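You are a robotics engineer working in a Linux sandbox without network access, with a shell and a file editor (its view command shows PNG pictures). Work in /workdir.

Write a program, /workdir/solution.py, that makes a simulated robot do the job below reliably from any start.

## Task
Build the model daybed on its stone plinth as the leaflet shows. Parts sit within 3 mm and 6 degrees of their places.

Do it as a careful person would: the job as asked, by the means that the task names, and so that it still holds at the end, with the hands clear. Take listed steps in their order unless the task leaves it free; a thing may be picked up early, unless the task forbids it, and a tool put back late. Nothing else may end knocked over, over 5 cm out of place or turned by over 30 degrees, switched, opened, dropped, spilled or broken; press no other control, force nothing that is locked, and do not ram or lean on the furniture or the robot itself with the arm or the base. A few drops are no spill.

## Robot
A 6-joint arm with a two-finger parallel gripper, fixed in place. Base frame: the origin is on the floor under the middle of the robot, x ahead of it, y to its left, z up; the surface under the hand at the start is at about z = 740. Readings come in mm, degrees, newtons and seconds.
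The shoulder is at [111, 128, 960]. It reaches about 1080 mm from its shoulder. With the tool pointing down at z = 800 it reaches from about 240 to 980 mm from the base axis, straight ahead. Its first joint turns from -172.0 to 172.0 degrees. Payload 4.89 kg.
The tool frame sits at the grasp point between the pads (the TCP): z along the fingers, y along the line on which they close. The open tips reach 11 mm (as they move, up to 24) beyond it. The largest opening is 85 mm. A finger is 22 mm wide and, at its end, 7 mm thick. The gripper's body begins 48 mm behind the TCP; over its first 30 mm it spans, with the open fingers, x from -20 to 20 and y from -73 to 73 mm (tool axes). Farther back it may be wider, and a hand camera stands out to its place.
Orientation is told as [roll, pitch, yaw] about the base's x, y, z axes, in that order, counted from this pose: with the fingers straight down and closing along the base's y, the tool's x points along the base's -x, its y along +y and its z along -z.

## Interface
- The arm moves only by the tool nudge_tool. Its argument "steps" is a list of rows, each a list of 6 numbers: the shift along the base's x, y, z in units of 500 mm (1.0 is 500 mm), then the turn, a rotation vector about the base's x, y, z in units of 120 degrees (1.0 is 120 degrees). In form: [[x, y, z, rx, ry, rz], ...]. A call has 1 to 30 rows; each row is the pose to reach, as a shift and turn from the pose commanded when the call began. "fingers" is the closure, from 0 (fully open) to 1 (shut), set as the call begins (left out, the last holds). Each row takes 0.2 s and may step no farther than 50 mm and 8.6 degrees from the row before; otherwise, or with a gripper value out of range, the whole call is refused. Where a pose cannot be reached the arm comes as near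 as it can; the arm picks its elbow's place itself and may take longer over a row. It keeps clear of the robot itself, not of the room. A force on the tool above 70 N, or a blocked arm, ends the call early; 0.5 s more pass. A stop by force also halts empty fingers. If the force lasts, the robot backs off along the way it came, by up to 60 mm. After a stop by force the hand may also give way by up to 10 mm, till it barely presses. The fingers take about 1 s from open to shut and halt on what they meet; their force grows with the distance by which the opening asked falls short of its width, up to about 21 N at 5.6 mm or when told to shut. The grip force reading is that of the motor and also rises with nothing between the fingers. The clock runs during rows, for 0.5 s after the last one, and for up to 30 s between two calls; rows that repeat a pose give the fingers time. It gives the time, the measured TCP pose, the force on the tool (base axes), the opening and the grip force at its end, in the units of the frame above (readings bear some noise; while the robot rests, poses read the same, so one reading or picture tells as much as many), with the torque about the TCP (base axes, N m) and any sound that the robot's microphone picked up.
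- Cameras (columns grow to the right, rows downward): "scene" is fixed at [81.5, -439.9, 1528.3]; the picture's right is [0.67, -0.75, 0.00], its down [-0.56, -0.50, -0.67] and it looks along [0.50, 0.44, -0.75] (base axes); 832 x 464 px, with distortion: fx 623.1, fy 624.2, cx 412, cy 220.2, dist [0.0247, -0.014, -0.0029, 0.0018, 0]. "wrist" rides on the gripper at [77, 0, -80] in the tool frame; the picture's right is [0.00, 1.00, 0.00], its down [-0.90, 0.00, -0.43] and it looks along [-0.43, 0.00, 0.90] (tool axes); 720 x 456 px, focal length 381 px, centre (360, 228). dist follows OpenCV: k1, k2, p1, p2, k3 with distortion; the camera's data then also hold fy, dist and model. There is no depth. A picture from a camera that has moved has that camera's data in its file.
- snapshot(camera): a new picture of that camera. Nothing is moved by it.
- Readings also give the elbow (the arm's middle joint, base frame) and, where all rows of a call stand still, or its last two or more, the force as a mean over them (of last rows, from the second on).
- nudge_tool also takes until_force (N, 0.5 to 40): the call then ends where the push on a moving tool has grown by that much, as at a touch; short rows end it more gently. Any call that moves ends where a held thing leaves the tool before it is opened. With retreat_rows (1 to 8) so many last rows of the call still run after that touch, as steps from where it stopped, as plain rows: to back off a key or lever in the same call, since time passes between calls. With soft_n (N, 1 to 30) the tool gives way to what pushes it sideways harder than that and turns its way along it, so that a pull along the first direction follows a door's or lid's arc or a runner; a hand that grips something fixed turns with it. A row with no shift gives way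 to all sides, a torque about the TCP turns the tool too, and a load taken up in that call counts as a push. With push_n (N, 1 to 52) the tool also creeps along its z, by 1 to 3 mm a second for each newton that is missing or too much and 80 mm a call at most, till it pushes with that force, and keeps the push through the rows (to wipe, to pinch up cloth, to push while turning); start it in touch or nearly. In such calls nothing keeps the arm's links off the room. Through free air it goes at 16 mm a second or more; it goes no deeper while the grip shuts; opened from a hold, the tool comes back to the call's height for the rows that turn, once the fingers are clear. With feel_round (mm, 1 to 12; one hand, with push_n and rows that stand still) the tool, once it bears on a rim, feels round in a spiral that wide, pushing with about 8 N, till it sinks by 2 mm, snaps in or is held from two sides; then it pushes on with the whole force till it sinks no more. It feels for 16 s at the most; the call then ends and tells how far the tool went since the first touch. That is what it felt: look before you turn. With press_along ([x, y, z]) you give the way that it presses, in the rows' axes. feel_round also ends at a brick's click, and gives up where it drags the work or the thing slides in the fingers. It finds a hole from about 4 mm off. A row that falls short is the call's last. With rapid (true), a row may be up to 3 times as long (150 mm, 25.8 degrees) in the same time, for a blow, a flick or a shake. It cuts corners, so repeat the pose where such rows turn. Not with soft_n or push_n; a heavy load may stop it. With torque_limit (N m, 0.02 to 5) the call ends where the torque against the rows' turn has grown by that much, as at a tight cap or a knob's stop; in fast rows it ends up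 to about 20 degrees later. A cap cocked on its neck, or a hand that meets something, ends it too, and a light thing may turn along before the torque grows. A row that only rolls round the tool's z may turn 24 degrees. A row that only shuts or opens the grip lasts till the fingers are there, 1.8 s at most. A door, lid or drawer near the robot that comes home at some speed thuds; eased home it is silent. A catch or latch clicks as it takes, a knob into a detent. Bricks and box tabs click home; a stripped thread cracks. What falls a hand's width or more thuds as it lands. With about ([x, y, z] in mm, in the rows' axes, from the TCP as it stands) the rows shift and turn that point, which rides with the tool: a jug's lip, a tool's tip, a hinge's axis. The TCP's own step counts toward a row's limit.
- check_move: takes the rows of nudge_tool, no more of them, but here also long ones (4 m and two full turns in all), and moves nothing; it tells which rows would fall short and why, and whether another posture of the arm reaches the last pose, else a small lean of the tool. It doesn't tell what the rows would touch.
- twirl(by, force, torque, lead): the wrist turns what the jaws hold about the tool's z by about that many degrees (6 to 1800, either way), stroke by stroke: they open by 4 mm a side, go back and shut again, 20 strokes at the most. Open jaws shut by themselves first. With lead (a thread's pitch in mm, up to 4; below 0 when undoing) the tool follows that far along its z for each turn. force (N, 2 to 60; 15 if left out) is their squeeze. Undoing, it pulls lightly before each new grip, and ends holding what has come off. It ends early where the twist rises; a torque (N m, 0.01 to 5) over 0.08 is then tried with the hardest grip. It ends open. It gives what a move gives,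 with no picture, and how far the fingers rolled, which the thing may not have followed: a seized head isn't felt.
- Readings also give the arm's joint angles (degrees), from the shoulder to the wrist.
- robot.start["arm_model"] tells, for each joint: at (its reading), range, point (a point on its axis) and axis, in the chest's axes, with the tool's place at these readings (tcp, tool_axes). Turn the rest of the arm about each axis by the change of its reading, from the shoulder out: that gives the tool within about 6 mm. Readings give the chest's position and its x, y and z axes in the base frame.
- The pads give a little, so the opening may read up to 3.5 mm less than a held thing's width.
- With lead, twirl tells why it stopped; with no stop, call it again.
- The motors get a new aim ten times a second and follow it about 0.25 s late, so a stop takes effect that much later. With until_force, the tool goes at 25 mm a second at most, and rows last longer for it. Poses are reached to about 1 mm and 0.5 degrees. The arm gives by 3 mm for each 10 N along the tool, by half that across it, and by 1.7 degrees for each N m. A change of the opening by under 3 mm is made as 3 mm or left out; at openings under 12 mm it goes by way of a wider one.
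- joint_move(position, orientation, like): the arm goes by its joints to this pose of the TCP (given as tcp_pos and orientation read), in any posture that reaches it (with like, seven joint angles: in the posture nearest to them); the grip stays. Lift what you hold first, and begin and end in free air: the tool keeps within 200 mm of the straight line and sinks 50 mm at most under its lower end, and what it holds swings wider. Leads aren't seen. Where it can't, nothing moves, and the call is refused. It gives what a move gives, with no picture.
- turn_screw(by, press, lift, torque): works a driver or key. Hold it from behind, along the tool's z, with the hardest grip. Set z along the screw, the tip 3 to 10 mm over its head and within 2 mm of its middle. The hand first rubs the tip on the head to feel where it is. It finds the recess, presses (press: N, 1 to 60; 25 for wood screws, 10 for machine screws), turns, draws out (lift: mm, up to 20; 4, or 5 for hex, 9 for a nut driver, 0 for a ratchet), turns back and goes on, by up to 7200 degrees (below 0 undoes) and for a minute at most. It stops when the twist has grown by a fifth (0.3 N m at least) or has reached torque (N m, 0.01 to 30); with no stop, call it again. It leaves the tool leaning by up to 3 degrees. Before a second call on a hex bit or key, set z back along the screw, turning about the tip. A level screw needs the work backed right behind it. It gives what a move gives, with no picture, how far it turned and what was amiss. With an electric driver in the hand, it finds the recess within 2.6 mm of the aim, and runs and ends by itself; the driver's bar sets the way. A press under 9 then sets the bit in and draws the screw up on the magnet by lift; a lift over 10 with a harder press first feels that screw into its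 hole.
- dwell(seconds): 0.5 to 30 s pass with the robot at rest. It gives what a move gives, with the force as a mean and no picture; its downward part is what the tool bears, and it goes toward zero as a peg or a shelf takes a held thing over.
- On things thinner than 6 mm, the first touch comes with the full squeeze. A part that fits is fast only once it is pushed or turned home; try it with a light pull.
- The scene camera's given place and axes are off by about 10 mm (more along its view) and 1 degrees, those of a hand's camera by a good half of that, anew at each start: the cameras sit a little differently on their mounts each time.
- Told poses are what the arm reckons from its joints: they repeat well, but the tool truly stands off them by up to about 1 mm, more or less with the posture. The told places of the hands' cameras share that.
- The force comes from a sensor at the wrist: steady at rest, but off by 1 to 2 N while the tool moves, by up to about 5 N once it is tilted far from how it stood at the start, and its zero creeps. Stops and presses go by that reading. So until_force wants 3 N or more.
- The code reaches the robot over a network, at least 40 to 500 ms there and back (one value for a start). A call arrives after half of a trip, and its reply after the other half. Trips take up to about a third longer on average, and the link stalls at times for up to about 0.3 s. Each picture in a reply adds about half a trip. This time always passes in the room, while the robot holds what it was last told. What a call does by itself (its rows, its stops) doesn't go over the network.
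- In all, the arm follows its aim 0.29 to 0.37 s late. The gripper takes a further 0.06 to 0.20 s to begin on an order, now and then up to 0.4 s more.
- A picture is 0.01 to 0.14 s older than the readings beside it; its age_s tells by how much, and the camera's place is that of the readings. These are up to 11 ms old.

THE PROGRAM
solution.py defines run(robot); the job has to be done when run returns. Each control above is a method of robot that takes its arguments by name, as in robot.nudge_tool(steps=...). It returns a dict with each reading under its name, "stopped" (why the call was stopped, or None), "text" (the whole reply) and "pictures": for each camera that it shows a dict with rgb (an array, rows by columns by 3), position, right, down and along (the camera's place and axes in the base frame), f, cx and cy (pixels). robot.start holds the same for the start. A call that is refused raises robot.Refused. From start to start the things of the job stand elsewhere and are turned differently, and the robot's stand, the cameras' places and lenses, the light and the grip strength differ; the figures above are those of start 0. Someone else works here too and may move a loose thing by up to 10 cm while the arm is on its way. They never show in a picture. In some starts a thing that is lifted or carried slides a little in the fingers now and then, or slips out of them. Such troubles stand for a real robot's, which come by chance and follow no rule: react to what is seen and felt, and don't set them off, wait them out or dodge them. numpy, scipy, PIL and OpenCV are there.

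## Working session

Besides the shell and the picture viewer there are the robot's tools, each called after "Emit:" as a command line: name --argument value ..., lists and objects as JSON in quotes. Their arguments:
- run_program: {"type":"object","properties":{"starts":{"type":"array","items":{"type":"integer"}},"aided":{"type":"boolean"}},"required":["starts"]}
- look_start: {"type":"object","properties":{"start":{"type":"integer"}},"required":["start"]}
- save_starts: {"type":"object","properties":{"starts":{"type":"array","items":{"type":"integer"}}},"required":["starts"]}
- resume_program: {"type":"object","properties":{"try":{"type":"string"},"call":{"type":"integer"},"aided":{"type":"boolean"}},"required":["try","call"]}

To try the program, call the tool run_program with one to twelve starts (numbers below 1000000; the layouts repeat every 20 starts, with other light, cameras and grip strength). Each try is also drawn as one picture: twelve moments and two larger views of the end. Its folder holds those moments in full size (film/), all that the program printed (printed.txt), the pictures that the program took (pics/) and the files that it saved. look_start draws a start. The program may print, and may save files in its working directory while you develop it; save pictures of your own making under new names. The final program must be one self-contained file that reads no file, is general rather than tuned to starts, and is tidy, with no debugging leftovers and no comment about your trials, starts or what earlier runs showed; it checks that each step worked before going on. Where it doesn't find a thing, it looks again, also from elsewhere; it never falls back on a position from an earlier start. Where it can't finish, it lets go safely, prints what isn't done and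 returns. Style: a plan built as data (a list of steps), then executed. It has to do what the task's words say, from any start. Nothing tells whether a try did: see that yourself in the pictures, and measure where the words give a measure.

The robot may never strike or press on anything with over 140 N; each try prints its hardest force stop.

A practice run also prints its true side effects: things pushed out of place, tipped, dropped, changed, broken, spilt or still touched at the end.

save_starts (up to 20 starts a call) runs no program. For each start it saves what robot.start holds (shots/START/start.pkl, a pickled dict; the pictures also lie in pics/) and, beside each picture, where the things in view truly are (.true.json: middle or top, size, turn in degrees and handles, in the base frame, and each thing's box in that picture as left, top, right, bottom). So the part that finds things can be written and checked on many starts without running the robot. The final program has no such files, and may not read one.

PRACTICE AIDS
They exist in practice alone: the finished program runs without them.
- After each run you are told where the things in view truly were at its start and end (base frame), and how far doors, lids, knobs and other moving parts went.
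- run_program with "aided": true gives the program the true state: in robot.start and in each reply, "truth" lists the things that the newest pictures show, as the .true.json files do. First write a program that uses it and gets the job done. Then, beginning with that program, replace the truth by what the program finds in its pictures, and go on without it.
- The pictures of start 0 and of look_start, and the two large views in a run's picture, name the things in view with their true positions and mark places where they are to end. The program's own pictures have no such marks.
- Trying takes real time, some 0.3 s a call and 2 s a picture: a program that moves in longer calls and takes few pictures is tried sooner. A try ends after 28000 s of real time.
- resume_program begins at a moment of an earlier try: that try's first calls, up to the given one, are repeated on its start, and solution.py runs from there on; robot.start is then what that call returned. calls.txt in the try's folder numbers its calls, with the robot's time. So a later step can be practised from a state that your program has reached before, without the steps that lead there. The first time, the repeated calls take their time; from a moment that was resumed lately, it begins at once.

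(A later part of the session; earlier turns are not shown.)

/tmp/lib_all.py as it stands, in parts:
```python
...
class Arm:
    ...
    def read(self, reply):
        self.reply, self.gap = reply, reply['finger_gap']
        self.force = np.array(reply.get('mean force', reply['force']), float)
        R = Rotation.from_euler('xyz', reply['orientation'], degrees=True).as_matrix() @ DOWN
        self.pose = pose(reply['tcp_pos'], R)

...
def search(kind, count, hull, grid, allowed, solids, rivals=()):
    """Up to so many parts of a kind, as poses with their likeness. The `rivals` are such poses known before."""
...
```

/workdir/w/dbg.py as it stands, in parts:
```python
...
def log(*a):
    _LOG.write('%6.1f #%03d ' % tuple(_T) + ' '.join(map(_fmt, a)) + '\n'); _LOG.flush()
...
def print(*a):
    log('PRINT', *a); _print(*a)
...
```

```bash
cd /workdir && cat src/h_grip.py src/i_plan.py
```

```text
# ---------------------------------------------------------------- choosing a grip

HOVER = 60.0
STEEPEST = 62.0


@dataclass(eq=False)
class Grip:
    """The tool's pose in the frame of the part that it holds. In an `edgy` grip the part may swing round."""
    tool: np.ndarray
    width: float
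    cost: float
    edgy: bool = False

    def holds(self, gap):
        return gap > 4 if self.edgy else abs(gap + 0.5 - self.width) < 3


@dataclass
class Move:
    """A thing, the grip to take it by and the pose to leave it in; it is let go `drop` above that."""
    cost: float
    thing: Thing
    grip: Grip
    goal: np.ndarray
    take_gap: float
    leave_gap: float
    drop: float


@functools.cache
def grips_of(kind, rough):
    """The grips, rough or not, in which the pads get a fair hold of a part."""
    solid, grips = kind.solid, []
    centre = solid.skin(3.0).mean(0)
    for pinch in [pinch for pinch in kind.pinches if pinch.rough == rough]:
        axes = turn(X, pinch.roll).T
        closing, (other, up) = axes[pinch.axis], np.delete(axes, pinch.axis, axis=0)
        width = np.ptp(pinch.faces)
        pads = np.array([(x, y, tip_reach(width) - z) for y in both(width / 2 - 1.3)
                         for x in np.arange(-10, 11, 2.0) for z in np.arange(0.5, 30)])
        behind_tips = pads[:, 2] < tip_reach(width) - 2
        fingers = Solid(finger_pieces(round(width + 3))).skin(2.5)
        for lean, side in itertools.product(range(-180, 180, 10), (0, 180)):
            R = turn(closing, lean) @ np.array([np.cross(up, closing), closing, -up]).T @ turn(Z, side)
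            for spot, height in itertools.product(pinch.spots, pinch.heights):
                tool = pose(np.mean(pinch.faces) * closing + spot * other + height * up - tip_reach(width) * R[:, 2], R)
                touching = solid.distance(carry(tool, pads)) < 0
                area, deep = (part.reshape(2, -1).sum(1).min() for part in (touching, touching & behind_tips))
                if area >= 7 and deep >= 2 and solid.distance(carry(tool, fingers)).min() > 0.8:
                    lever = np.linalg.norm(np.cross(carry(tool, pads[touching]).mean(0) - centre, closing))
                    facing = 0.004 * spot * (other @ R[:, 0])
                    grips.append(Grip(tool, width, pinch.cost + 12 / area + lever / 100 - facing))
    return grips


def edgy_grips(thing, relief):
    """Grips on whatever edges a part offers as it lies, where friction will hold them."""
    solid, grips = thing.kind.solid, []
    points = carry(thing.pose, np.vstack([solid.skin(2.0), solid.edge_samples()[0]]))
    yaws = bearing(thing.pose[:3, :3] @ solid.lengthwise) + np.arange(0, 360, 45 if solid.radius < 45 else 90)
    for yaw, lean, roll in itertools.product(yaws, mirrored(0, 20, 40), mirrored(0, 10, 20, 35)):
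        R = upright(np.zeros(3), yaw, lean)[:3, :3] @ turn(X, roll)
        local = points @ R
        for x in np.arange(local[:, 0].min(), local[:, 0].max(), 9):
            strip = local[np.abs(local[:, 0] - x) < 11]
            for tip in strip[:, 2].min() + np.arange(4, min(np.ptp(strip[:, 2]) + 4, 36), 1.5):
                held = strip[strip[:, 2] < tip]
                low, high = held[:, 1].min(), held[:, 1].max()
                tips = np.array([(x + dx, y, tip) for dx in both(11) for y in (low - 7, low, high, high + 7)])
                if relief.over(tips @ R.T, 0).min() < 1 or high - low > 76:
                    break
                inner = held[(held[:, 2] < tip - 1.5) & (np.abs(held[:, 0] - x) < 9.5)]
                a, b = (inner[np.abs(inner[:, 1] - side) < 0.4][:, ::2] for side in (low, high))
                if len(a) and len(b) and high - low > 5:
                    askew = np.degrees(np.arctan2(np.linalg.norm(a[:, None] - b, axis=2).min(), high - low))
                    tool = pose(R @ (x, (low + high) / 2, tip - tip_reach(high - low)), R)
                    bite = tip - max(a[:, 1].min(), b[:, 1].min())
                    cost = askew / 15 + abs(x - local[:, 0].mean()) / 30 + 2 / bite
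                    grips += [Grip(inverse(thing.pose) @ tool, high - low, cost, True)] * int(askew < 28)
    return grips


def way_out(tool):
    """The way nearest to straight up in which the open jaws can leave a part; also for a stack of poses."""
    closing = tool[..., :3, 1]
    return unit(Z - closing * closing[..., 2:])


def reach_cost(kin, chart, tools, fine=False):
    """The cost of having the tool at these poses and over them; infinite where the arm can't.

    Upright tools with level jaws cost least. For `fine` work the camera has to look down from above.
    """
    tilt = np.degrees(np.arccos(np.clip(-tools[:, 2, 2], -1, 1)))
    allowed = (tilt < 36) & (tools[:, 2, 0] > -0.35) if fine else tilt < STEEPEST
    for rise in (0, HOVER + 15):
        lifted = tools.copy()
        lifted[:, :3, 3] += rise * way_out(tools)
        allowed &= kin.reaches(lifted, chart)
    q = kin.solve(lifted)[0]
    cost = ((tilt / 35) ** 2 + tilt / 50 + np.abs(tools[:, 2, 1])
            + ramp(-q[:, 2], -35, -12) + 0.4 * ramp(np.abs(q[:, 5]), 120, 169))
    return np.where(allowed, cost, np.inf)


def jaw_room(relief, solid, T, grip, spares):
    """The cheapest opening at which the hand can come down on a part or leave it: (cost, opening)."""
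    tool = T @ grip.tool
    way = way_out(tool)
    passed = [shifted(tool, rise * way) for rise in ((0,) if way[2] > 0.995 else (0, 12, 30, HOVER))]
    shut = relief.tightness(tool, hand_skin(round(grip.width)))
    best = np.inf, None
    for spare, cost in spares:
        gap = min(round(grip.width + spare), 85)
        if shut + cost < best[0]:
            cost += max(shut, *(relief.tightness(P, hand_skin(gap)) for P in passed))
            hand = carry(grip.tool, hand_skin(gap, 4.0))
            hand = hand[np.linalg.norm(hand - solid.middle, axis=1) < solid.radius + 45]
            if cost < best[0] and all(solid.distance(hand + rise * way @ T[:3, :3]).min() > 0.8
                                      for rise in (0, 6, 14, 26, 40)):
                best = cost, gap
    return best


TAKING, LEAVING = ((18, 0), (12, 0.15), (7, 0.5)), ((12, 0), (6, 0.2))


def plan_move(kin, room, thing, goals, drops=(0,), without=(), limit=np.inf, rough=None):
    """The best way to bring a thing to one of some poses, or None. Things in `without` count as gone.

    If it need not be done finely, the `rough` grips that may be used as well are given.
    """
    solid, grips = thing.kind.solid, grips_of(thing.kind, False) + (rough or [])
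    tools, chart = np.array([grip.tool for grip in grips]), room.chart(thing, *without)
    costs = reach_cost(kin, chart, thing.pose @ tools) + [grip.cost for grip in grips]
    usable = np.flatnonzero(np.isfinite(costs))
    if not len(usable) or not len(goals):
        return None
    costs = costs[usable, None] + np.array([reach_cost(kin, chart, goal @ tools[usable], rough is None)
                                            for goal in goals]).T

    @functools.cache
    def relief(x, y):
        return room.close_up(np.array([x, y]), thing, *without)

    @functools.cache
    def taking(grip):
        return jaw_room(relief(*thing.middle[:2]), solid, thing.pose, grip, TAKING)

    best = None
    for index in np.argsort(costs, axis=None):
        row, column = np.unravel_index(index, costs.shape)
        grip, goal = grips[usable[row]], goals[column]
        if costs[row, column] >= limit:
            break
        take_cost, take_gap = taking(grip)
        for drop in drops:
            cost = costs[row, column] + take_cost + 0.4 * drop
            if cost < limit:
                there = relief(*np.round(carry(goal, solid.middle)[:2], -1))
                leave_cost, leave_gap = jaw_room(there, solid, shifted(goal, drop * Z), grip, LEAVING)
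                if cost + leave_cost < limit:
                    limit = cost + leave_cost
                    best = Move(limit, thing, grip, goal, take_gap, leave_gap, drop)
    return best


def plan_parking(kin, room, thing, without=()):
    """A way to put a thing on a perch or a free spot, if may be so that it can be got further from there."""
    kind = thing.kind
    step = thing.built or next(step for step in room.open_steps(PLAN) if step.kind is kind)
    seats, gone = kind.twins(room.seat_of(step)), [thing, *without, *filter(room.on_plinth, room.loose())]
    others = [solid for solid in room.solids(thing, *without) if solid[0] not in HOLDERS]
    drops, rough = (0, 5, 10, 15) if kind.perches else (0,), grips_of(kind, True)
    better = [T for T, rest in (room.bench @ np.array(perch) for perch in kind.perches)
              if not near_by(kind.solid, T, others, 10)
              and plan_move(kin, room, Thing(kind, rest), seats, step.drops, gone)]
    move, fallback = plan_move(kin, room, thing, better, drops, without, rough=rough), None
    if move:
        return move
    for R in kind.parks:
        stage = goals = room.free_places(thing, R)
        while move := plan_move(kin, room, thing, goals, drops, without, rough=rough):
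            parked, fallback = Thing(kind, move.goal), fallback or move
            if (plan_move(kin, room, parked, seats, step.drops, gone)
                    or plan_move(kin, room, parked, better, drops, gone, rough=rough)):
                return move
            goals = [T for T in goals if apart(T, move.goal)[1] > 1]
        better += stage
    return fallback


def plan_rescue(kin, room, thing, without=()):
    """A way to take a thing anyhow and lay it on a free spot, tipped so that it falls toward its best side.

    Not for a firmly seated one: pulled askew it would jam, and lift the model.
    """
    kind, R = thing.kind, thing.pose[:3, :3]
    if thing.built and thing.built.firm:
        return None
    grips = grips_of(kind, True) + edgy_grips(thing, room.close_up(thing.middle, thing, *without))
    best = max((kind.parks[0][2] * (s, s, 1) for s in (-1, 1)), key=lambda up: up @ R[2])
    axis = unit(np.cross(best, R[2]) + 0.02 * kind.solid.lengthwise)
    wrong = np.degrees(np.arccos(np.clip(best @ R[2], -1, 1)))
    for angle in sorted({min(wrong, most) for most in (100, 58, 35, 0)}, reverse=True):
        goals = room.free_places(thing, R @ turn(axis, angle), 3)
        if move := plan_move(kin, room, thing, goals, (0, 5, 10), without, rough=grips):
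            return move
    return None


def plan_shove(kin, room, thing):
    """A way to bring a flat thing sideways into the clear with the open finger tips, or None.

    They push it from behind or, where there is no room for that, drag a long one by its top. Given
    are the tool's first pose, its shift, the opening, and whether it drags.
    """
    solid, relief, chart = thing.kind.solid, room.close_up(thing.middle, thing), room.chart(thing)
    (end, side, top), best = solid.high, (np.inf, None)
    gap = min(round(0.8 * end), 70)
    hand, manners = hand_skin(gap), (False, True) if end > 50 else (False,)
    if top > 16 or slope(thing.pose[:3, 2]) > 5:
        return None
    for drags, way, lean, camera, length in itertools.product(
            manners, both(unit(thing.pose[:3, 1] * (1, 1, 0))), (0, 15, 25, 35, 45), (0, 180), (20, 30, 45)):
        R = turn(np.cross(Z, way), lean) @ turn(Z, bearing(way) + camera) @ DOWN
        points = hand @ R.T
        points[:, 2] += (height := (top if drags else 2.5) - points[:, 2].min())
        behind = (points[points[:, 2] < top + drags] @ way).max() + (-8 if drags else side + 3)
        start = pose(thing.middle * (1, 1, 0) + (TABLE + height) * Z - behind * way, R)
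        swept = [shifted(start, way * (length + 3) * t) for t in (0, 0.5, 1)]
        there = shifted(thing.pose, length * way)
        cost = (reach_cost(kin, chart, np.array(swept)).max() + max(relief.tightness(T, hand) for T in swept)
                + relief.tightness(shifted(there, 2 * Z), solid.skin(4.0)) + 3 * drags - length / 200)
        if cost < best[0]:
            cost += min(grip.cost + jaw_room(relief, solid, there, grip, TAKING)[0]
                        for grip in grips_of(thing.kind, False) if grip.tool[2, 2] < -0.999)
            if cost < best[0]:
                best = cost, (start, length * way, gap, drags)
    return best[1]


# ---------------------------------------------------------------- the plan

@dataclass(eq=False)
class Step:
    """One part to put in. Its place is in the plinth's frame, with y toward the daybed's back.

    It slides in over its last `depth` mm. Where the fingers can't follow it all the way, it is let
    go from one of the heights in `drops` and then pressed home. A `firm` part has no play. It counts
    as in if it comes to bear less than `slack` above its place. To pass a tall neighbour, it comes
    down by a `detour` along y. A pad is `tucked` in end first, and may then be slid `aside` along y
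    till it meets the frame.
    """
    name: str
    place: tuple
    yaw: float = 0.0
    depth: float = 0.0
    drops: tuple = (0.0,)
    firm: bool = False
    slack: float = 4.5
    detour: float = 0.0
    tucked: bool = False
    aside: float = 0.0

    @property
    def kind(self):
        return KINDS[self.name]

    @property
    def seat(self):
        return pose(self.place, turn(Z, self.yaw))


# The aprons are set outward on their pins, so that they clear one another's shoulders.
PLAN = [
    *(Step('leg', (x, y, 6), depth=10, firm=True) for x, y in PINS),
    *(Step('short apron', (x, 0, 34), yaw=90, depth=21, firm=True) for x in both(PIN_X + 0.4)),
    *(Step('long apron', (0, y, 34), depth=17, firm=True, slack=2.5) for y in both(PIN_Y + 0.6)),
    Step('seat frame', (0, 0, 56), depth=11, firm=True, slack=2.5),
    Step('yellow pad', (0, -19.3, 64), depth=4, slack=1.5, tucked=True, aside=-2.0),
    Step('red pad', (0, 18.6, 64), depth=12, drops=(5.8,), slack=1.5, tucked=True),
    *(Step('bolster', (x, 0, 76), yaw=90, slack=9) for x in both(86)),
    Step('low table', (0, 0, 76), yaw=90, slack=9),
    *(Step('cushion', (x, 0, 76), slack=9) for x in both(50)),
    Step('backrest', (0, 47, 58), depth=10, firm=True, slack=6),
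    *(Step('armrest', (x, -5, 58), yaw=90, depth=10, drops=(0, 5.5), firm=True, slack=3, detour=-4)
      for x in both(106)),
]

# Looks at the plinth that calibrate the camera: turn from its bearing, elevation, distance.
CALIBRATION = [(-100, 65, 270), (-60, 85, 250), (0, 50, 290), (20, 88, 240), (90, 60, 270), (120, 85, 250)]
# Sets of close looks at a point, used in turn: turn from its bearing, elevation.
CLOSE_LOOKS = [((-70, 76), (0, 86), (70, 76), (0, 58)), ((-100, 70), (-35, 60), (35, 86), (95, 66)),
               ((-60, 62), (-20, 86), (40, 60), (110, 76))]
# Places on the bench to look at in a survey, with the elevation to look from.
SURVEY = ([(x, -370, 85) for x in range(-330, 331, 165)] + [(x, -220, 85) for x in range(330, -331, -165)]
          + [(-330, 60, 75)] + [(x, -70, 85) for x in range(-330, 331, 165)] + [(330, 60, 75)])
```

```bash
cd /workdir && sed -n 150,225p runs/043_start155/log.txt | cut -c1-200; cat w/rv.py | head -50
```

```text
 428.4 #076     held [ 0.    0.01  0.04 -0.   -0.03 -0.  ] 0.93 0.93 0.94
 428.4 #076     model [-0.17  0.07  0.11] 0.05 0.49
 428.4 #076     miss [0.28 0.34 1.35]
 431.9 #076     in short 1.05 force [-0.6 -0.2  3.8] at [ 0.23  0.29 -0.18 -0.15  0.31 -0.01]
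 436.0 #077     model [ 0.38  0.3  -0.17] 0.05 0.75
 436.0 #077     inspect [ 0.08 -0.09 -0.24 -0.12  0.05  0.03] 0.87 0.87
 436.0 #077 STEP yellow pad (0 -19.30 64) from [680. 525. 747.] cost 0.4 w37 tip[-30, 0, 6] tilt 2/0 gaps 55/49 drop 0.0
 442.1 #078     confirm [ 0.83  0.2  -0.23] 0.22 0.63
 448.4 #078     took short -0.59 error [ 0.23 -0.35 -0.09] gap 38.00 force [ 0.3  -0.06 -0.13]
 450.1 #079     held [  0.    -0.     1.73  -0.   -14.13  -0.  ] 0.09 0.35 0.64
 454.7 #080     held [ 0.   -0.    2.16  0.    9.78  0.  ] 0.08 0.36 0.75
 454.7 #080     model [-0.09 -0.42  0.05] 0.02 0.59
 454.7 #080     miss [0.27 0.51 0.85]
 457.4 #081     held [ 0.   -0.   -3.87 -0.   -2.17  0.  ] 0.08 0.23 0.67
 457.4 #081     model [-0.    0.09  0.15] 0.01 0.67
 457.4 #081     miss [0.39 0.57 0.74]
 459.7 #082     held [ 0.   -0.    1.72  0.    8.74  0.  ] 0.09 0.30 0.70
 459.7 #082     model [-0.02 -0.06  0.01] 0.01 0.66
 459.7 #082     miss [0.47 0.59 0.48]
 462.1 #083     held [ 0.   -0.    2.35  0.    9.27  0.  ] 0.15 0.35 0.75
 462.1 #083     model [ 0.1   0.   -0.02] 0.03 0.68
 462.1 #083     miss [0.36 1.12 1.11]
 464.4 #084     held [-0.   -0.    1.91  0.    8.54  0.  ] 0.07 0.33 0.72
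 464.4 #084     model [-0.17  0.1  -0.12] 0.02 0.68
 464.4 #084     miss [0.14 0.8  0.65]
 468.1 #084     in short -0.07 force [ 0.7  0.3 -0.7] at [-0.3  -0.54 -0.2  -0.01  0.26  0.14]
 470.2 #084     slid [ -1.51 -16.61  67.99] [ 0.4 -0.2 -0.6] False
 471.9 #084   !stopped stopped in row 4: the force on the tool changed by as much as was asked; the commanded pose now lies on the row's line, as far along as the tool got
 473.6 #084     slid [ -2.23 -20.12  66.66] [ 0.6 -0.5 -0.7] False
 487.4 #084   !stopped stopped in row 4: the force on the tool changed by as much as was asked; the commanded pose now lies on the row's line, as far along as the tool got
 487.4 #084     pressed 3.21 [-0.2  0.  -0.6]
 488.9 #084     rub [0.1 0.  1.9] [-1.  -0.1  4.2]
 490.9 #084     rub [3.  0.3 1.8] [-2.1 -1.   4.7]
 492.8 #084     rub [ 3.6 -2.   2.1] [0.3 2.6 4.5]
 495.3 #084     rub [3.2 2.2 1.9] [ 1.  -3.3  5.3]
 502.0 #084   !stopped stopped in row 5: the force on the tool changed by as much as was asked; the commanded pose now lies on the row's line, as far along as the tool got
 502.0 #084     pressed 3.32 [ 0.4 -0.2  0.1]
 503.5 #084     rub [-0.1  0.   2. ] [-1.   0.3  4.4]
 505.6 #084     rub [3.5 0.1 1.8] [-2.9 -0.1  5.4]
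 507.5 #084     rub [ 5.  -2.9  1.9] [0.2 2.4 4.5]
 510.3 #084     rub [4.1 3.2 1.8] [ 0.6 -3.4  4.5]
 516.9 #084   !stopped stopped in row 4: the force on the tool changed by as much as was asked; the commanded pose now lies on the row's line, as far along as the tool got
 516.9 #084     pressed 3.35 [0.3 0.3 0.7]
 518.4 #084     rub [0.  0.  1.9] [-0.8  0.   4.4]
 520.7 #084     rub [4.3 0.2 1.8] [-2.5  0.   5.2]
 522.8 #084     rub [ 5.5 -3.8  1.8] [0.4 3.3 4.4]
 526.1 #084     rub [4.9 4.2 1.7] [ 0.8 -3.1  3.8]
 532.9 #084   !stopped stopped in row 5: the force on the tool changed by as much as was asked; the commanded pose now lies on the row's line, as far along as the tool got
 532.9 #084     pressed 3.55 [-0.2  0.   0. ]
 534.6 #084 PRINT Trying again: the yellow pad stands proud
 548.9 #088     model [0.04 0.65 0.09] 0.44 0.78
 548.9 #088   check bolster [514.07  38.54 747.25] [ 0.14 -0.45 -1.17  0.    0.   -0.01] 0.86
 548.9 #088   check yellow pad [609.78 201.51 809.12] [-27.54  -2.02   0.77   3.13   2.67  -0.24] 0.66
 548.9 #088     seated 0.51 [-27.54  -2.02   0.77   3.13   2.67  -0.24]
 548.9 #088   missing []
 548.9 #088 STEP yellow pad (0 -19.30 64) from [583. 199. 810.] cost 0.5 w37 tip[-30, 0, 6] tilt 4/0 gaps 55/49 drop 0.0
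 555.4 #089     confirm [-3.31 -0.12 -0.19] 0.09 0.77
 555.4 #089 PRINT Trying again: the yellow pad lies a little differently
 555.4 #089 STEP yellow pad (0 -19.30 64) from [579. 199. 810.] cost 0.5 w37 tip[-30, 0, 6] tilt 4/0 gaps 55/49 drop 0.0
 557.5 #090     confirm [-3.54 -0.23 -0.12] 0.01 0.79
 557.5 #090 PRINT Trying again: the yellow pad lies a little differently
 557.5 #090 STEP yellow pad (0 -19.30 64) from [576. 199. 810.] cost 0.5 w37 tip[-30, 0, 6] tilt 4/0 gaps 55/49 drop 0.0
 559.5 #091     confirm [-10.8   -1.07   0.01] 0.01 0.83
 559.5 #091 PRINT Trying again: the yellow pad lies a little differently
 559.5 #091 STEP yellow pad (0 -19.30 64) from [565. 198. 810.] cost 0.5 w37 tip[-30, 0, 6] tilt 4/0 gaps 55/49 drop 0.0
 561.7 #092     confirm [-0.84  0.1   0.08] 0.04 0.89
 568.3 #092     took short -0.17 error [-0.04  0.19  0.03] gap 37.20 force [0.13 0.14 1.29]
 570.0 #093     held [ 0.01 -0.03  0.4  -0.   -0.85  0.  ] 0.79 0.79 0.96
 572.3 #094     held [ 0.01 -0.03 -0.17 -0.   -0.65  0.  ] 0.82 0.86 0.97
 572.3 #094     model [-0.16  0.27  0.09] 0.04 0.74
 572.3 #094     miss [0.16 0.55 0.54]
 575.4 #095     held [ 0.01 -0.03 -0.18 -0.   -0.64 -0.  ] 0.83 0.83 0.96
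 575.4 #095     model [ 0.05 -0.2  -0.09] 0.04 0.74
 575.4 #095     miss [0.13 0.73 0.41]
 577.9 #096     held [ 0.01 -0.03 -0.21 -0.   -0.62 -0.  ] 0.83 0.83 0.96
 577.9 #096     model [-0.04  0.16 -0.07] 0.00 0.73
exec(open('/workdir/w/dev.py').read())
class Run:
    def __init__(s,name):
        s.dir='/workdir/runs/'+name; s.S={}
        f=open(s.dir+'/state.pkl','rb')
        while True:
            try: d=pickle.load(f); s.S[d['n']]=d
            except Exception: break
        s.pics=sorted(glob.glob(s.dir+'/pics/*_wrist.png'),key=lambda p:int(os.path.basename(p).split('_')[0]))
        s.cam=Camera(s.S[1]['tint']); s.cam.seat=s.S[max(s.S)]['seat']
    def view(s,n):
        d=s.S[n]; off=len(s.pics)-len(s.S)
        return mkview(dict(told=d['told'],gap=d['gap'],rgb=cv2.imread(s.pics[n-1+max(off,0)])[:,:,::-1].copy()),s.cam)
    def things(s,n): return [Thing(KINDS[k],T,None if b is None else PLAN[b]) for k,T,b in s.S[n]['things']]
    def room(s,n):
        d=s.S[n]; r=Room(d['plinth']); r.bench=S=d['bench']; r.things=s.things(n)
        r.holders=[(h,S) for h in HOLDERS]; r.clutter=[(WALLS,S),(OTHER_KIT,S),(LEAFLET,S@pose((-50,50,0)))]
        return r
    def img(s,n,draw=True,crop=None,k=1):
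        v=s.view(n); d=s.S[n]; im=cv2.resize(gam(v.rgb[:,:,::-1]),None,fx=k,fy=k,interpolation=cv2.INTER_CUBIC)
        items=[t.placed for t in s.things(n)]+([(PLINTH,d['plinth'])] if d['plinth'] is not None else [])
        if d['held']:
            nm,H=d['held'][:2]; T=v.tool@H
            c=[i for i,t in enumerate(s.things(n)) if t.kind.name==nm and not t.built]
            items=[(KINDS[nm].solid,T)]+[it for i,it in enumerate(items) if not(i in c and np.linalg.norm(it[1][:3,3]-T[:3,3])<30)]
        for i,it in enumerate(items if draw else []):
            e=seen_edges(*it,v,[o for o in items if o is not it],4/k)
            if e is not None:
                for p in e.uv: cv2.circle(im,tuple(int(round(((a+.5)*k-.5)*16)) for a in p),12,(255,255,0) if d['held'] and i==0 else (0,255,0),-1,cv2.LINE_AA,4)
        if crop: im=im[crop[1]*k:crop[3]*k,crop[0]*k:crop[2]*k].copy()
        cv2.putText(im,'#%d'%n,(3,14),0,.5,(255,255,255))
        return im
if __name__=='__main__':
    import argparse
    a=argparse.ArgumentParser(); a.add_argument('run'); a.add_argument('n',type=int,nargs='+'); a.add_argument('-c',type=int,nargs=4); a.add_argument('-k',type=int,default=1); a.add_argument('-w',type=int,default=2); a.add_argument('-p',action='store_true')
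    a=a.parse_args(); R=Run(a.run)
    montage([R.img(n,not a.p,a.c,a.k) for n in a.n],a.w)
```

```bash
cd /workdir && python3 w/rv.py 043_start155 78 79 80 92 -w 2
```

```text
(no output)
```

View /workdir/w/a.png

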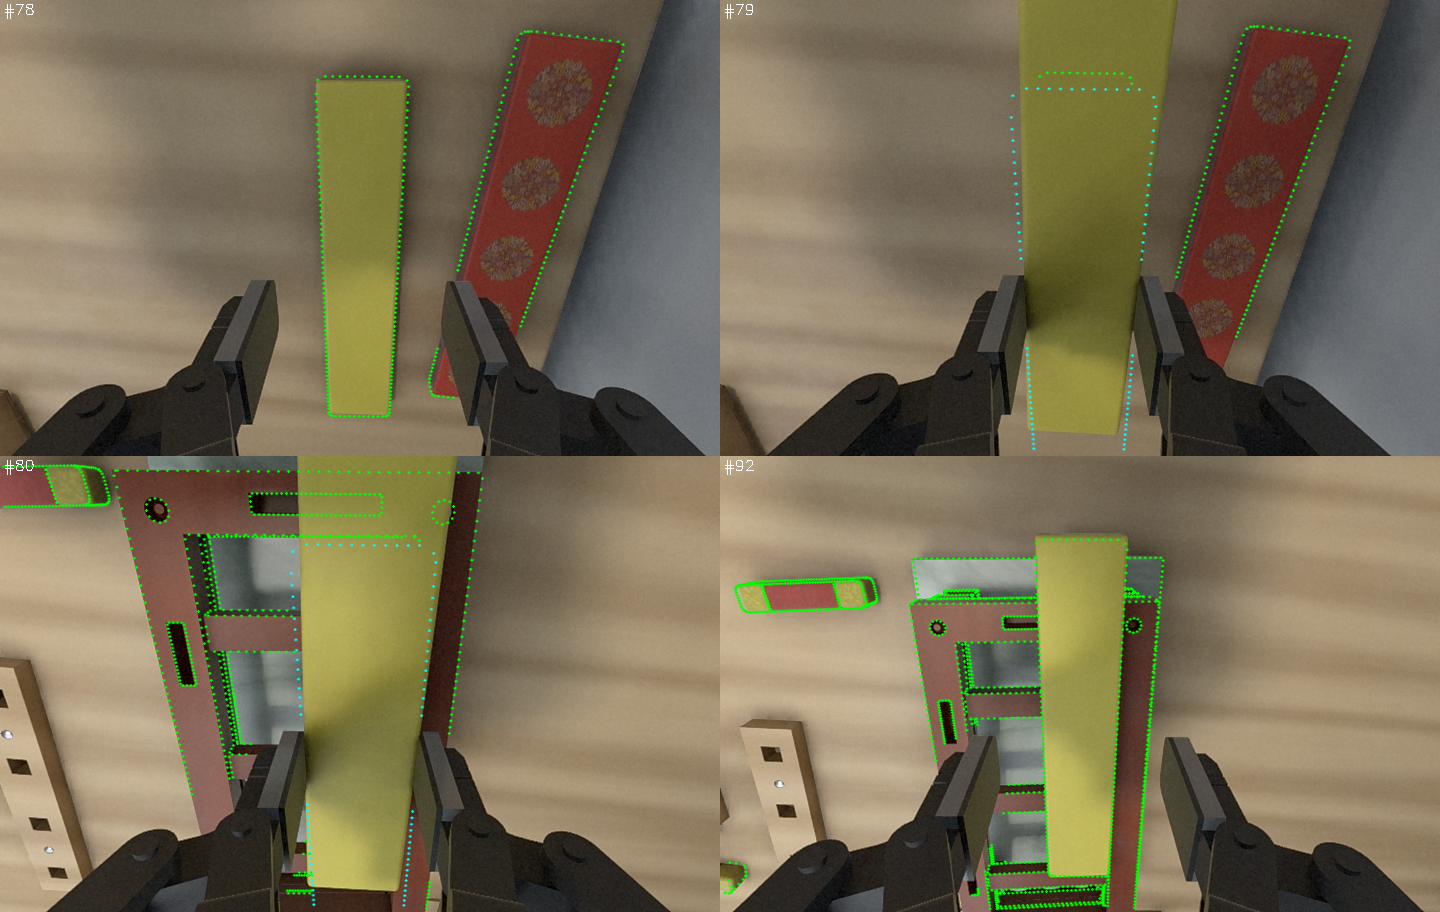

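```bash
cd /workdir && cat src/c_parts.py | sed -n 1,206p; cat > w/t40.py <<'E'
import glob,re,collections,numpy as np
D=collections.defaultdict(list)
for f in sorted(glob.glob('/workdir/runs/0[34]*/log.txt')):
    name=f.split('/')[-2]
    if int(name[:3])<36: continue
    L=open(f).read().splitlines(); kind=None; armed=False
    for l in L:
        m=re.search(r'STEP ([a-z ]+) \(|park ([a-z ]+) from',l)
        if m: kind=m.group(1) or m.group(2)
        if ' took ' in l: armed=True; continue
        if armed and ' held ' in l:
            b,s,o=map(float,l.split(']')[1].split()); D[kind].append((max(b,s),b,s,o,name,l.split()[1])); armed=False
        elif armed and ('STEP' in l or 'lost' in l or 'model' in l): armed=False
for k,v in D.items():
    v.sort(); print(k,len(v),'median',np.median([x[0] for x in v]))
    for x in v[:6]: print('    ',x)
E
python3 w/t40.py
```

```text
# ---------------------------------------------------------------- the kit

PIN_X, PIN_Y = 104.0, 45.0
PINS = [(x, y) for x in both(PIN_X) for y in both(PIN_Y)]


def tenon(hx, hy, x=0.0):
    return stack((oblong(hx - 1, hy - 1, x), 0), (oblong(hx, hy, x), 1.5), (oblong(hx, hy, x), 10))


def valance(half, arcs, top):
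    """The scalloped board under an apron."""
    span = 2 * half / arcs
    pieces = [box(both(half), both(3), (3.6, top))]
    for x in np.linspace(-half, half, arcs + 1):
        ends = [(np.clip(x + dx, -half, half), z) for dx, z in ((0, 0), (-0.3 * span, 3.6), (0.3 * span, 3.6))]
        pieces.append(Piece([(px, y, z) for px, z in ends for y in both(3)]))
    return pieces


def padded(hx, hy, height, colour, x=0.0, bevel=1.2):
    def outline(inset):
        return [p + (x, 0) for p in soft_oblong(hx - inset, hy - inset, 1.5, 1)]
    return stack((outline(bevel), 0), (outline(0), bevel), (outline(0), height - bevel),
                 (outline(bevel), height), colour=colour, rounded=True)


PLINTH = Solid([box(both(130), both(70), (0, 16), colour=STONE)],
               [rim(oblong(5.5, 5.5, x, y), 16) for x, y in PINS], spacing=3.0, sunk=15)
PLINTH_SPACE = Solid([box(both(130), both(70), (0, 200), colour=PLAIN)])
LEG = Solid([tenon(5, 5),
             stack((oblong(9, 9), 10), (oblong(9, 9), 14), (oblong(7, 7), 17)),
             stack((oblong(7, 7), 17), (oblong(9, 9), 27), (oblong(9, 9), 40)),
             stack((circle(3.05), 40), (circle(3.05), 58), (circle(1.5), 61), rounded=True)], spacing=1.0)
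SHORT_APRON = Solid([box(both(54), both(9), (12, 17)), box(both(35.5), both(9), (17, 22)),
                     *valance(35, 3, 12)],
                    [rim(circle(3.6, x), z) for x in both(PIN_Y) for z in (12, 17)], spacing=1.5)
LONG_APRON = Solid([box(both(113), both(9), (17, 22)), *valance(94, 5, 17)],
                   [rim(circle(3.6, x), z) for x in both(PIN_X) for z in (17, 22)])
FRAME = Solid([box(both(115), (s * 38, s * 56), (0, 12)) for s in (-1, 1)]
              + [box((s * 97, s * 115), both(38), (0, 12)) for s in (-1, 1)]
              + [box((x - 7, x + 7), both(38), (0, 8)) for x in (-62, 0, 62)],
              [rim(circle(3.6, x, y), 12) for x, y in PINS]
              + [rim(oblong(12.5, 3, x, 47), 12) for x in both(55)]
              + [rim(oblong(3, 20.5, x, -5), 12) for x in both(106)], spacing=3.0)
RED_PAD, YELLOW_PAD = (Solid([padded(96.5, 18.5, 12, colour)], spacing=3.0) for colour in (CLOTH, YELLOW))
BOLSTER = Solid([stack(*[(outline, z) for z in (0, 14.5)], colour=colour, rounded=True) for outline, colour in (
    (oblong(19.6, 7.6), CLOTH),
    *(([(s * x, y) for x, y in soft_oblong(34.5, 7.6, 3, 2) if x > 0] + [(s * 19.6, y) for y in both(7.6)], YELLOW)
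      for s in (-1, 1)))],
    [rim([(x, y) for y in both(7)], 14.5) for x in both(19.6)], spacing=1.5)
CUSHION = Solid([stack(*[(soft_oblong(half, half, 8.2), z) for half, z in ((16, 0), (17.7, 5.5), (16.8, 11.2))],
                       colour=YELLOW, rounded=True)], spacing=1.5)
LOW_TABLE = Solid([box(both(35), both(23), (20, 24)), box(both(33), both(21), (14, 20))]
                  + [stack((oblong(3, 3, x, y), 0), (oblong(3, 3, x, y), 14))
                     for x in both(30) for y in both(18)], spacing=1.5)
BACKREST = Solid([box(both(110), both(4), (10, 39)), box(both(52), both(4), (39, 45)),
                  tenon(12, 2.5, -55), tenon(12, 2.5, 55)])
ARMREST = Solid([box(both(47), both(4), (10, 27)), box((-20, 47), both(4), (27, 36)), tenon(20, 2.5)],
                spacing=1.5)


# The bench: fixed holders, told from the middle of the backrest's one, with y toward the leaflet.
HOLDERS = [Solid([box(both(85), both(12), (0, 12), colour=PLAIN)], sunk=11),
           Solid([box(both(114), (-120, -40), (0, 3), colour=PLAIN)]
                 + [box((s * 100, s * 114), (-120, -40), (0, 22), colour=PLAIN) for s in (-1, 1)], sunk=11),
           Solid([box((170, 279), (-55, 25), (0, 3), colour=PLAIN)]
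                 + [box((x, x + 14), (-55, 25), (0, 22), colour=PLAIN) for x in (170, 265)], sunk=11),
           Solid([box((169, 201), (-302, -118), (0, 12), colour=PLAIN)],
                 [rim(oblong(5.75, 5.75, 185, y), 12) for y in (-282, -234, -186, -138)], sunk=11),
           Solid([box((236, 308), (-284, -216), (0, 12), colour=PLAIN)], sunk=11)]
# How parts stand in their holders, and the racks' outer top edges, with x pointing away from the rack.
RACKED = {'backrest': [pose((0, 0, 2))], 'armrest': [pose((x, -250, 2), turn(Z, 90)) for x in (249, 295)],
          'long apron': [pose((0, y, 5)) for y in (-55, -105)]}
LEDGES = [pose((x, y, 22), turn(Z, yaw))
          for x, y, yaw in ((-114, -80, 180), (114, -80, 0), (170, -15, 180), (279, -15, 0))]
# The parts of another kit stand to the right: a rack of posts, a roof and a base.
OTHER_KIT = Solid([box((450, 590), (-314, -234), (0, 12), colour=PLAIN),
                   box((461, 579), (-307, -241), (0, 160), colour=PLAIN),
                   stack(*[([(520, -92) + radius * heading(a)[:2] for a in range(0, 360, 60)], z)
                           for radius, z in ((98, 0), (98, 14), (12, 70))], colour=PLAIN),
                   box((615, 860), (-340, -100), (0, 60), colour=PLAIN)])
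WALLS = Solid([box((-700, -467), (-1200, 500), (0, 1500), colour=PLAIN),
               box((-700, 1500), (255, 500), (0, 1500), colour=PLAIN)])
BENCH = rim([(-455, -600), (600, -600), (600, 240), (-455, 240)], 0)
# A leaflet leans on its stand; it is told from the middle of its lower edge.
LEAFLET = Solid([stack((oblong(214, 104, 0, 98), 0), (oblong(214, 28, 0, 174), 268), colour=PLAIN)])


@dataclass(eq=False)
class Pinch:
    """A way to hold a part: the axis closed along, where the faces lie on it, and where the tips may
    be on the other two. These axes may be turned about x by a `roll`. A `rough` pinch only serves to
    set the part down better."""
    axis: int
    faces: tuple
    spots: tuple
    heights: tuple
    cost: float = 0.0
    rough: bool = False
    roll: float = 0.0


@dataclass(eq=False)
class Kind:
    """A kind of part: how many there are, its turns that look alike, and how it may lie and be held.

    The rounder its edges, the greater the `doubt` in what a picture shows of it between the fingers;
    a `rail` shows only its edge there, and a `soft` part has no sharp outline at all. What can't be
    stood up in one go has `perches`: pairs of poses on the bench. Let go in the first, it tips into
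    the second, in which it can be taken properly. `parks` are the ways to leave it on the bare table,
    the best first.
    """
    name: str
    solid: Solid
    count: int
    alike: int
    rests: list
    pinches: list
    doubt: float = 0.02
    rail: bool = False
    soft: bool = False
    perches: list = ()
    parks: list = (np.eye(3),)

    def flips(self, T):
        """A pose, and the one end for end if that is easily taken for it."""
        return [T, T @ pose(R=turn(Z, 180))] if self.alike == 1 else [T]

    def twins(self, T):
        return [T @ pose(R=turn(Z, 360 * i / self.alike)) for i in range(self.alike)]

    def nearest(self, T, other):
        """That twin of a pose which is turned most like another pose."""
        return min(self.twins(T), key=lambda twin: apart(twin, other)[1])


def rolled(*angles, about=X):
    return [turn(about, angle) for angle in angles]


def mirrored(*values):
    return sorted({s * value for value in values for s in (-1, 1)})


def propped(height, *places):
    """Perches of a rail that lies aslant on a ledge, its foot outward; it touches at this height and place."""
    flat = np.array([-Y, Z, -X]).T
    return [[ledge @ pose(R=turn(Y, angle)) @ pose(4 * Z, flat @ turn(Z, face)) @ pose((-x, 0, -z))
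             for angle, z in ((30, height), (50, 30.5))] for ledge in LEDGES for face in (0, 180) for x in places]


def teetering(apron, rolls, *places):
    """Perches of an apron that lies across its rack, rolled on to one edge of its top board."""
    top = Solid(apron.pieces[:1])
    return [[resting(top, turn(Z, yaw) @ R, place, 22) for R in rolled(roll, 0)]
            for roll in rolls for yaw in (0, 180) for place in places]


PAD_PINCHES = [Pinch(1, both(18.5), mirrored(30), (2, 5.5, 7.5)),
               Pinch(1, both(18.5), mirrored(0, 50, 70), (5.5, 7.5), 1)]
KINDS = {kind.name: kind for kind in (
    Kind('seat frame', FRAME, 1, 1, rolled(0),
         [Pinch(0, both(7), mirrored(0), (1.8, 3.5)), Pinch(0, both(7), mirrored(15), (1.8, 3.5), 1)]),
    Kind('red pad', RED_PAD, 1, 2, rolled(0), PAD_PINCHES, doubt=0.6),
    Kind('yellow pad', YELLOW_PAD, 1, 2, rolled(0), PAD_PINCHES, doubt=0.6),
    Kind('long apron', LONG_APRON, 2, 2, rolled(0, 71, 180),
         [Pinch(1, both(9), mirrored(40), (11, 15)), Pinch(1, both(9), mirrored(0, 20, 60, 75), (11, 15), 1),
          Pinch(1, both(9), mirrored(0, 40, 75), (20,), 1, rough=True),
          Pinch(1, both(3), mirrored(19, 56), (8, 11), 0.5, rough=True),
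          *(Pinch(2, (-0.4, 23.2), mirrored(19, 56), (-1.2 * s,), 1, rough=True, roll=19 * s) for s in (-1, 1))],
         perches=teetering(LONG_APRON, both(50), (0, -80)), parks=rolled(71, 119)),
    Kind('backrest', BACKREST, 1, 2, rolled(0, 90, 40),
         [Pinch(1, both(4), mirrored(45), (24, 29)), Pinch(1, both(4), mirrored(0, 60), (24, 29), 1),
          Pinch(2, (10, 45), mirrored(0, 25), mirrored(1, 2.5), rough=True),
          Pinch(2, (10, 39), mirrored(82, 100), mirrored(1, 2.5), 1, rough=True)],
         rail=True, perches=propped(30, -20, 20), parks=rolled(90)),
    Kind('low table', LOW_TABLE, 1, 2, rolled(0, 90, 180),
         [Pinch(1, both(23), mirrored(0, 15), (12, 16)), Pinch(0, both(35), mirrored(0, 10), (12, 16), 0.2),
          Pinch(0, both(35), range(-18, 19, 6), (12, 16, 20), 1, rough=True),
          Pinch(0, both(33), range(-18, 19, 6), (8, 11, 14, 17), 1, rough=True)],
         parks=rolled(0, 90, 180)),
    Kind('short apron', SHORT_APRON, 2, 2, rolled(0, 63, 90, 180),
         [Pinch(1, both(9), mirrored(0, 10, 22), (9, 12, 15)),
          Pinch(0, both(35.25), range(-14, 15, 2), range(-6, 34, 2), 1, rough=True)],
         perches=teetering(SHORT_APRON, mirrored(0, 30, 50), (224.5, -15)), parks=rolled(0, 90, 180)),
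    Kind('armrest', ARMREST, 2, 1, rolled(0, 90, -90, 40, -40),
         [Pinch(1, both(4), (0, 10, 20, 33), (16, 24, 28, 30)), Pinch(1, both(4), (-35, -20), (16, 20), 0.5),
          Pinch(2, (10, 36), (33, 37), mirrored(1, 2.5), rough=True),
          Pinch(2, (10, 27), (-33, -37), mirrored(1, 2.5), 0.5, rough=True),
          Pinch(0, (-20, 47), range(-8, 9, 2), range(30, 45, 2), 1, rough=True)],
         rail=True, perches=propped(27, -23), parks=rolled(90, -90)),
    Kind('bolster', BOLSTER, 2, 2, rolled(0),
         [Pinch(1, both(8), mirrored(0, 12, 24), (3, 6)), Pinch(0, both(35), mirrored(0), (3, 6), 0.5),
          Pinch(1, both(8), mirrored(0, 12, 24, 36), (6, 9, 11), 1, rough=True),
          Pinch(0, both(35), mirrored(0, 6), (6, 9, 11), 1, rough=True)],
         soft=True),
    Kind('cushion', CUSHION, 2, 4, rolled(0),
         [Pinch(axis, both(17.85), mirrored(0, 5), (3, 5)) for axis in (0, 1)]
         + [Pinch(axis, both(17.85), mirrored(0, 5, 10), (5, 7, 8.5, 10), 1, rough=True) for axis in (0, 1)],
         soft=True),
    Kind('leg', LEG, 4, 4, rolled(0, 55, 90, about=Y),
         [Pinch(axis, both(9), mirrored(0, 4, 8), (19, 24, 29, 33)) for axis in (0, 1)],
         parks=rolled(0, 90, about=Y)))}

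Traceback (most recent call last):
  File "/workdir/w/t40.py", line 12, in <module>
    b,s,o=map(float,l.split(']')[1].split()); D[kind].append((max(b,s),b,s,o,name,l.split()[1])); armed=False
                    ~~~~~~~~~~~~^^^
IndexError: list index out of range
```

```bash
cd /workdir && sed -i "s/if armed and ' held ' in l:/if armed and ' held [' in l:/" w/t40.py && python3 w/t40.py
```

```text
leg 127 median 0.84
     (0.47, 0.33, 0.47, 0.47, '043_start161', '#035')
     (0.47, 0.4, 0.47, 0.48, '039_start139', '#030')
     (0.52, 0.4, 0.52, 0.52, '039_start139', '#035')
     (0.61, 0.55, 0.61, 0.63, '039_start136', '#049')
     (0.61, 0.6, 0.61, 0.62, '043_start160', '#044')
     (0.62, 0.45, 0.62, 0.62, '039_start135', '#037')
short apron 78 median 0.95
     (0.73, 0.64, 0.73, 0.73, '042_start151', '#050')
     (0.75, 0.52, 0.75, 0.75, '039_start139', '#056')
     (0.76, 0.18, 0.76, 0.76, '042_start149', '#059')
     (0.76, 0.54, 0.76, 0.76, '043_start160', '#062')
     (0.76, 0.56, 0.76, 0.76, '042_start146', '#071')
     (0.83, 0.61, 0.83, 0.83, '039_start140', '#060')
long apron 66 median 0.98
     (0.33, -0.0, 0.33, 0.33, '042_start151', '#080')
     (0.83, 0.0, 0.83, 0.83, '039_start138', '#086')
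     (0.88, 0.6, 0.88, 0.88, '043_start161', '#069')
     (0.93, 0.86, 0.93, 0.93, '042_start151', '#087')
     (0.94, 0.54, 0.94, 0.94, '039_start134', '#066')
     (0.94, 0.83, 0.94, 0.94, '039_start131', '#069')
seat frame 33 median 0.93
     (0.82, 0.66, 0.82, 0.82, '039_start140', '#085')
     (0.82, 0.68, 0.82, 0.82, '043_start160', '#091')
     (0.82, 0.79, 0.82, 0.82, '039_start139', '#073')
     (0.85, 0.6, 0.85, 0.85, '042_start146', '#093')
     (0.86, 0.69, 0.86, 0.86, '041_start152', '#077')
     (0.87, 0.72, 0.87, 0.87, '043_start161', '#085')
yellow pad 32 median 0.67
     (0.35, 0.09, 0.35, 0.64, '043_start155', '#079')
     (0.46, 0.43, 0.46, 0.77, '043_start161', '#092')
     (0.49, 0.36, 0.49, 0.76, '041_start152', '#085')
     (0.5, 0.42, 0.5, 0.76, '043_start153', '#102')
     (0.5, 0.5, 0.5, 0.69, '039_start134', '#089')
     (0.51, 0.5, 0.51, 0.61, '043_start160', '#096')
red pad 33 median 0.83
     (0.6, 0.6, 0.56, 1.0, '043_start153', '#107')
     (0.65, 0.53, 0.65, 0.93, '042_start150', '#095')
     (0.67, 0.55, 0.67, 0.97, '043_start157', '#092')
     (0.69, 0.58, 0.69, 0.97, '043_start157', '#098')
     (0.71, 0.66, 0.71, 0.96, '043_start159', '#091')
     (0.71, 0.68, 0.71, 0.99, '039_start135', '#098')
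low table 32 median 0.8200000000000001
     (0.63, 0.29, 0.63, 0.63, '039_start139', '#105')
     (0.69, 0.51, 0.69, 0.69, '043_start160', '#125')
     (0.7, 0.59, 0.7, 0.7, '039_start137', '#112')
     (0.73, 0.63, 0.73, 0.73, '039_start131', '#103')
     (0.73, 0.66, 0.73, 0.73, '043_start154', '#108')
     (0.74, 0.56, 0.74, 0.74, '039_start138', '#134')
backrest 30 median 0.95
     (0.79, 0.52, 0.79, 0.79, '043_start161', '#135')
     (0.83, 0.36, 0.83, 0.83, '042_start145', '#133')
     (0.84, 0.84, 0.84, 0.84, '042_start144', '#148')
     (0.9, 0.69, 0.9, 0.9, '039_start127', '#138')
     (0.92, 0.79, 0.92, 0.93, '041_start152', '#124')
     (0.92, 0.83, 0.92, 0.92, '043_start160', '#140')
armrest 66 median 0.9
     (0.69, 0.69, 0.69, 0.68, '039_start139', '#152')
     (0.78, 0.53, 0.78, 0.78, '043_start153', '#158')
     (0.79, 0.44, 0.79, 0.79, '042_start150', '#168')
     (0.8, 0.4, 0.8, 0.8, '039_start139', '#159')
     (0.81, 0.3, 0.81, 0.81, '042_start150', '#181')
     (0.82, 0.57, 0.82, 0.82, '039_start136', '#188')
```

```bash
cd /workdir && grep -n "#07[89]\|#08[0-7]" runs/042_start151/log.txt | cut -c1-190; python3 w/rv.py 042_start151 79 80 -w 2
```

```text
164: 430.4 #078   check backrest [955.39  33.13 764.5 ] [ 0.51  0.36  0.55  0.38 -1.83  0.19] 0.89
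165: 430.4 #078   found long apron [840.8   77.73 749.42] 133 tilt 71 0.91
166: 430.4 #078   missing []
167: 430.4 #078 STEP long apron (0 45.60 34) None
168: 430.4 #078   park long apron from [841.  78. 749.] cost 2.9 w24 tip[19, -5, 10] tilt 0/21 gaps 42/36 drop 0
169: 440.9 #079     confirm [ 0.11 -0.18 -0.04] 0.04 0.65
170: 447.8 #079     took short -0.45 error [0.25 0.34 0.05] gap 24.00 force [ 0.39 -0.12  0.74]
171: 449.6 #080     held [-0.7   0.71  2.14  0.08 -2.15  0.13] -0.00 0.33 0.33
172: 453.7 #081     held [-0.28  0.27  0.78 -0.05 -1.62  0.37] 0.27 0.46 0.46
173: 459.1 #081   !stopped stopped in row 7: the force on the tool changed by as much as was asked; the commanded pose now lies on the row's line, as far along as the tool got
174: 459.1 #081     set down [-0.54  0.16  0.59] [ 0.7 -1.4  0.8]
175: 477.0 #085   check backrest [955.9   33.49 764.5 ] [ 0.68 -0.15 -0.05 -0.09 -2.17 -0.23] 0.89
176: 477.0 #085   check long apron [867.13  33.48 765.84] [  6.77   0.5  -13.62  -0.61 -47.2   -0.15] 0.73
177: 477.0 #085   missing []
178: 477.0 #085 STEP long apron (0 45.60 34) from [866.  34. 756.] cost 0.6 w18 tip[40, 0, 11] tilt 3/0 gaps 36/30 drop 0.0
179: 487.6 #086     confirm [-0.14 -0.16  0.03] 0.05 0.90
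180: 494.1 #086     took short -0.53 error [-0.04  0.1  -0.53] gap 18.00 force [ 0.72 -0.28  0.22]
181: 496.0 #087     held [-0.38  0.04  0.52  0.   -0.25  0.13] 0.86 0.93 0.93
```

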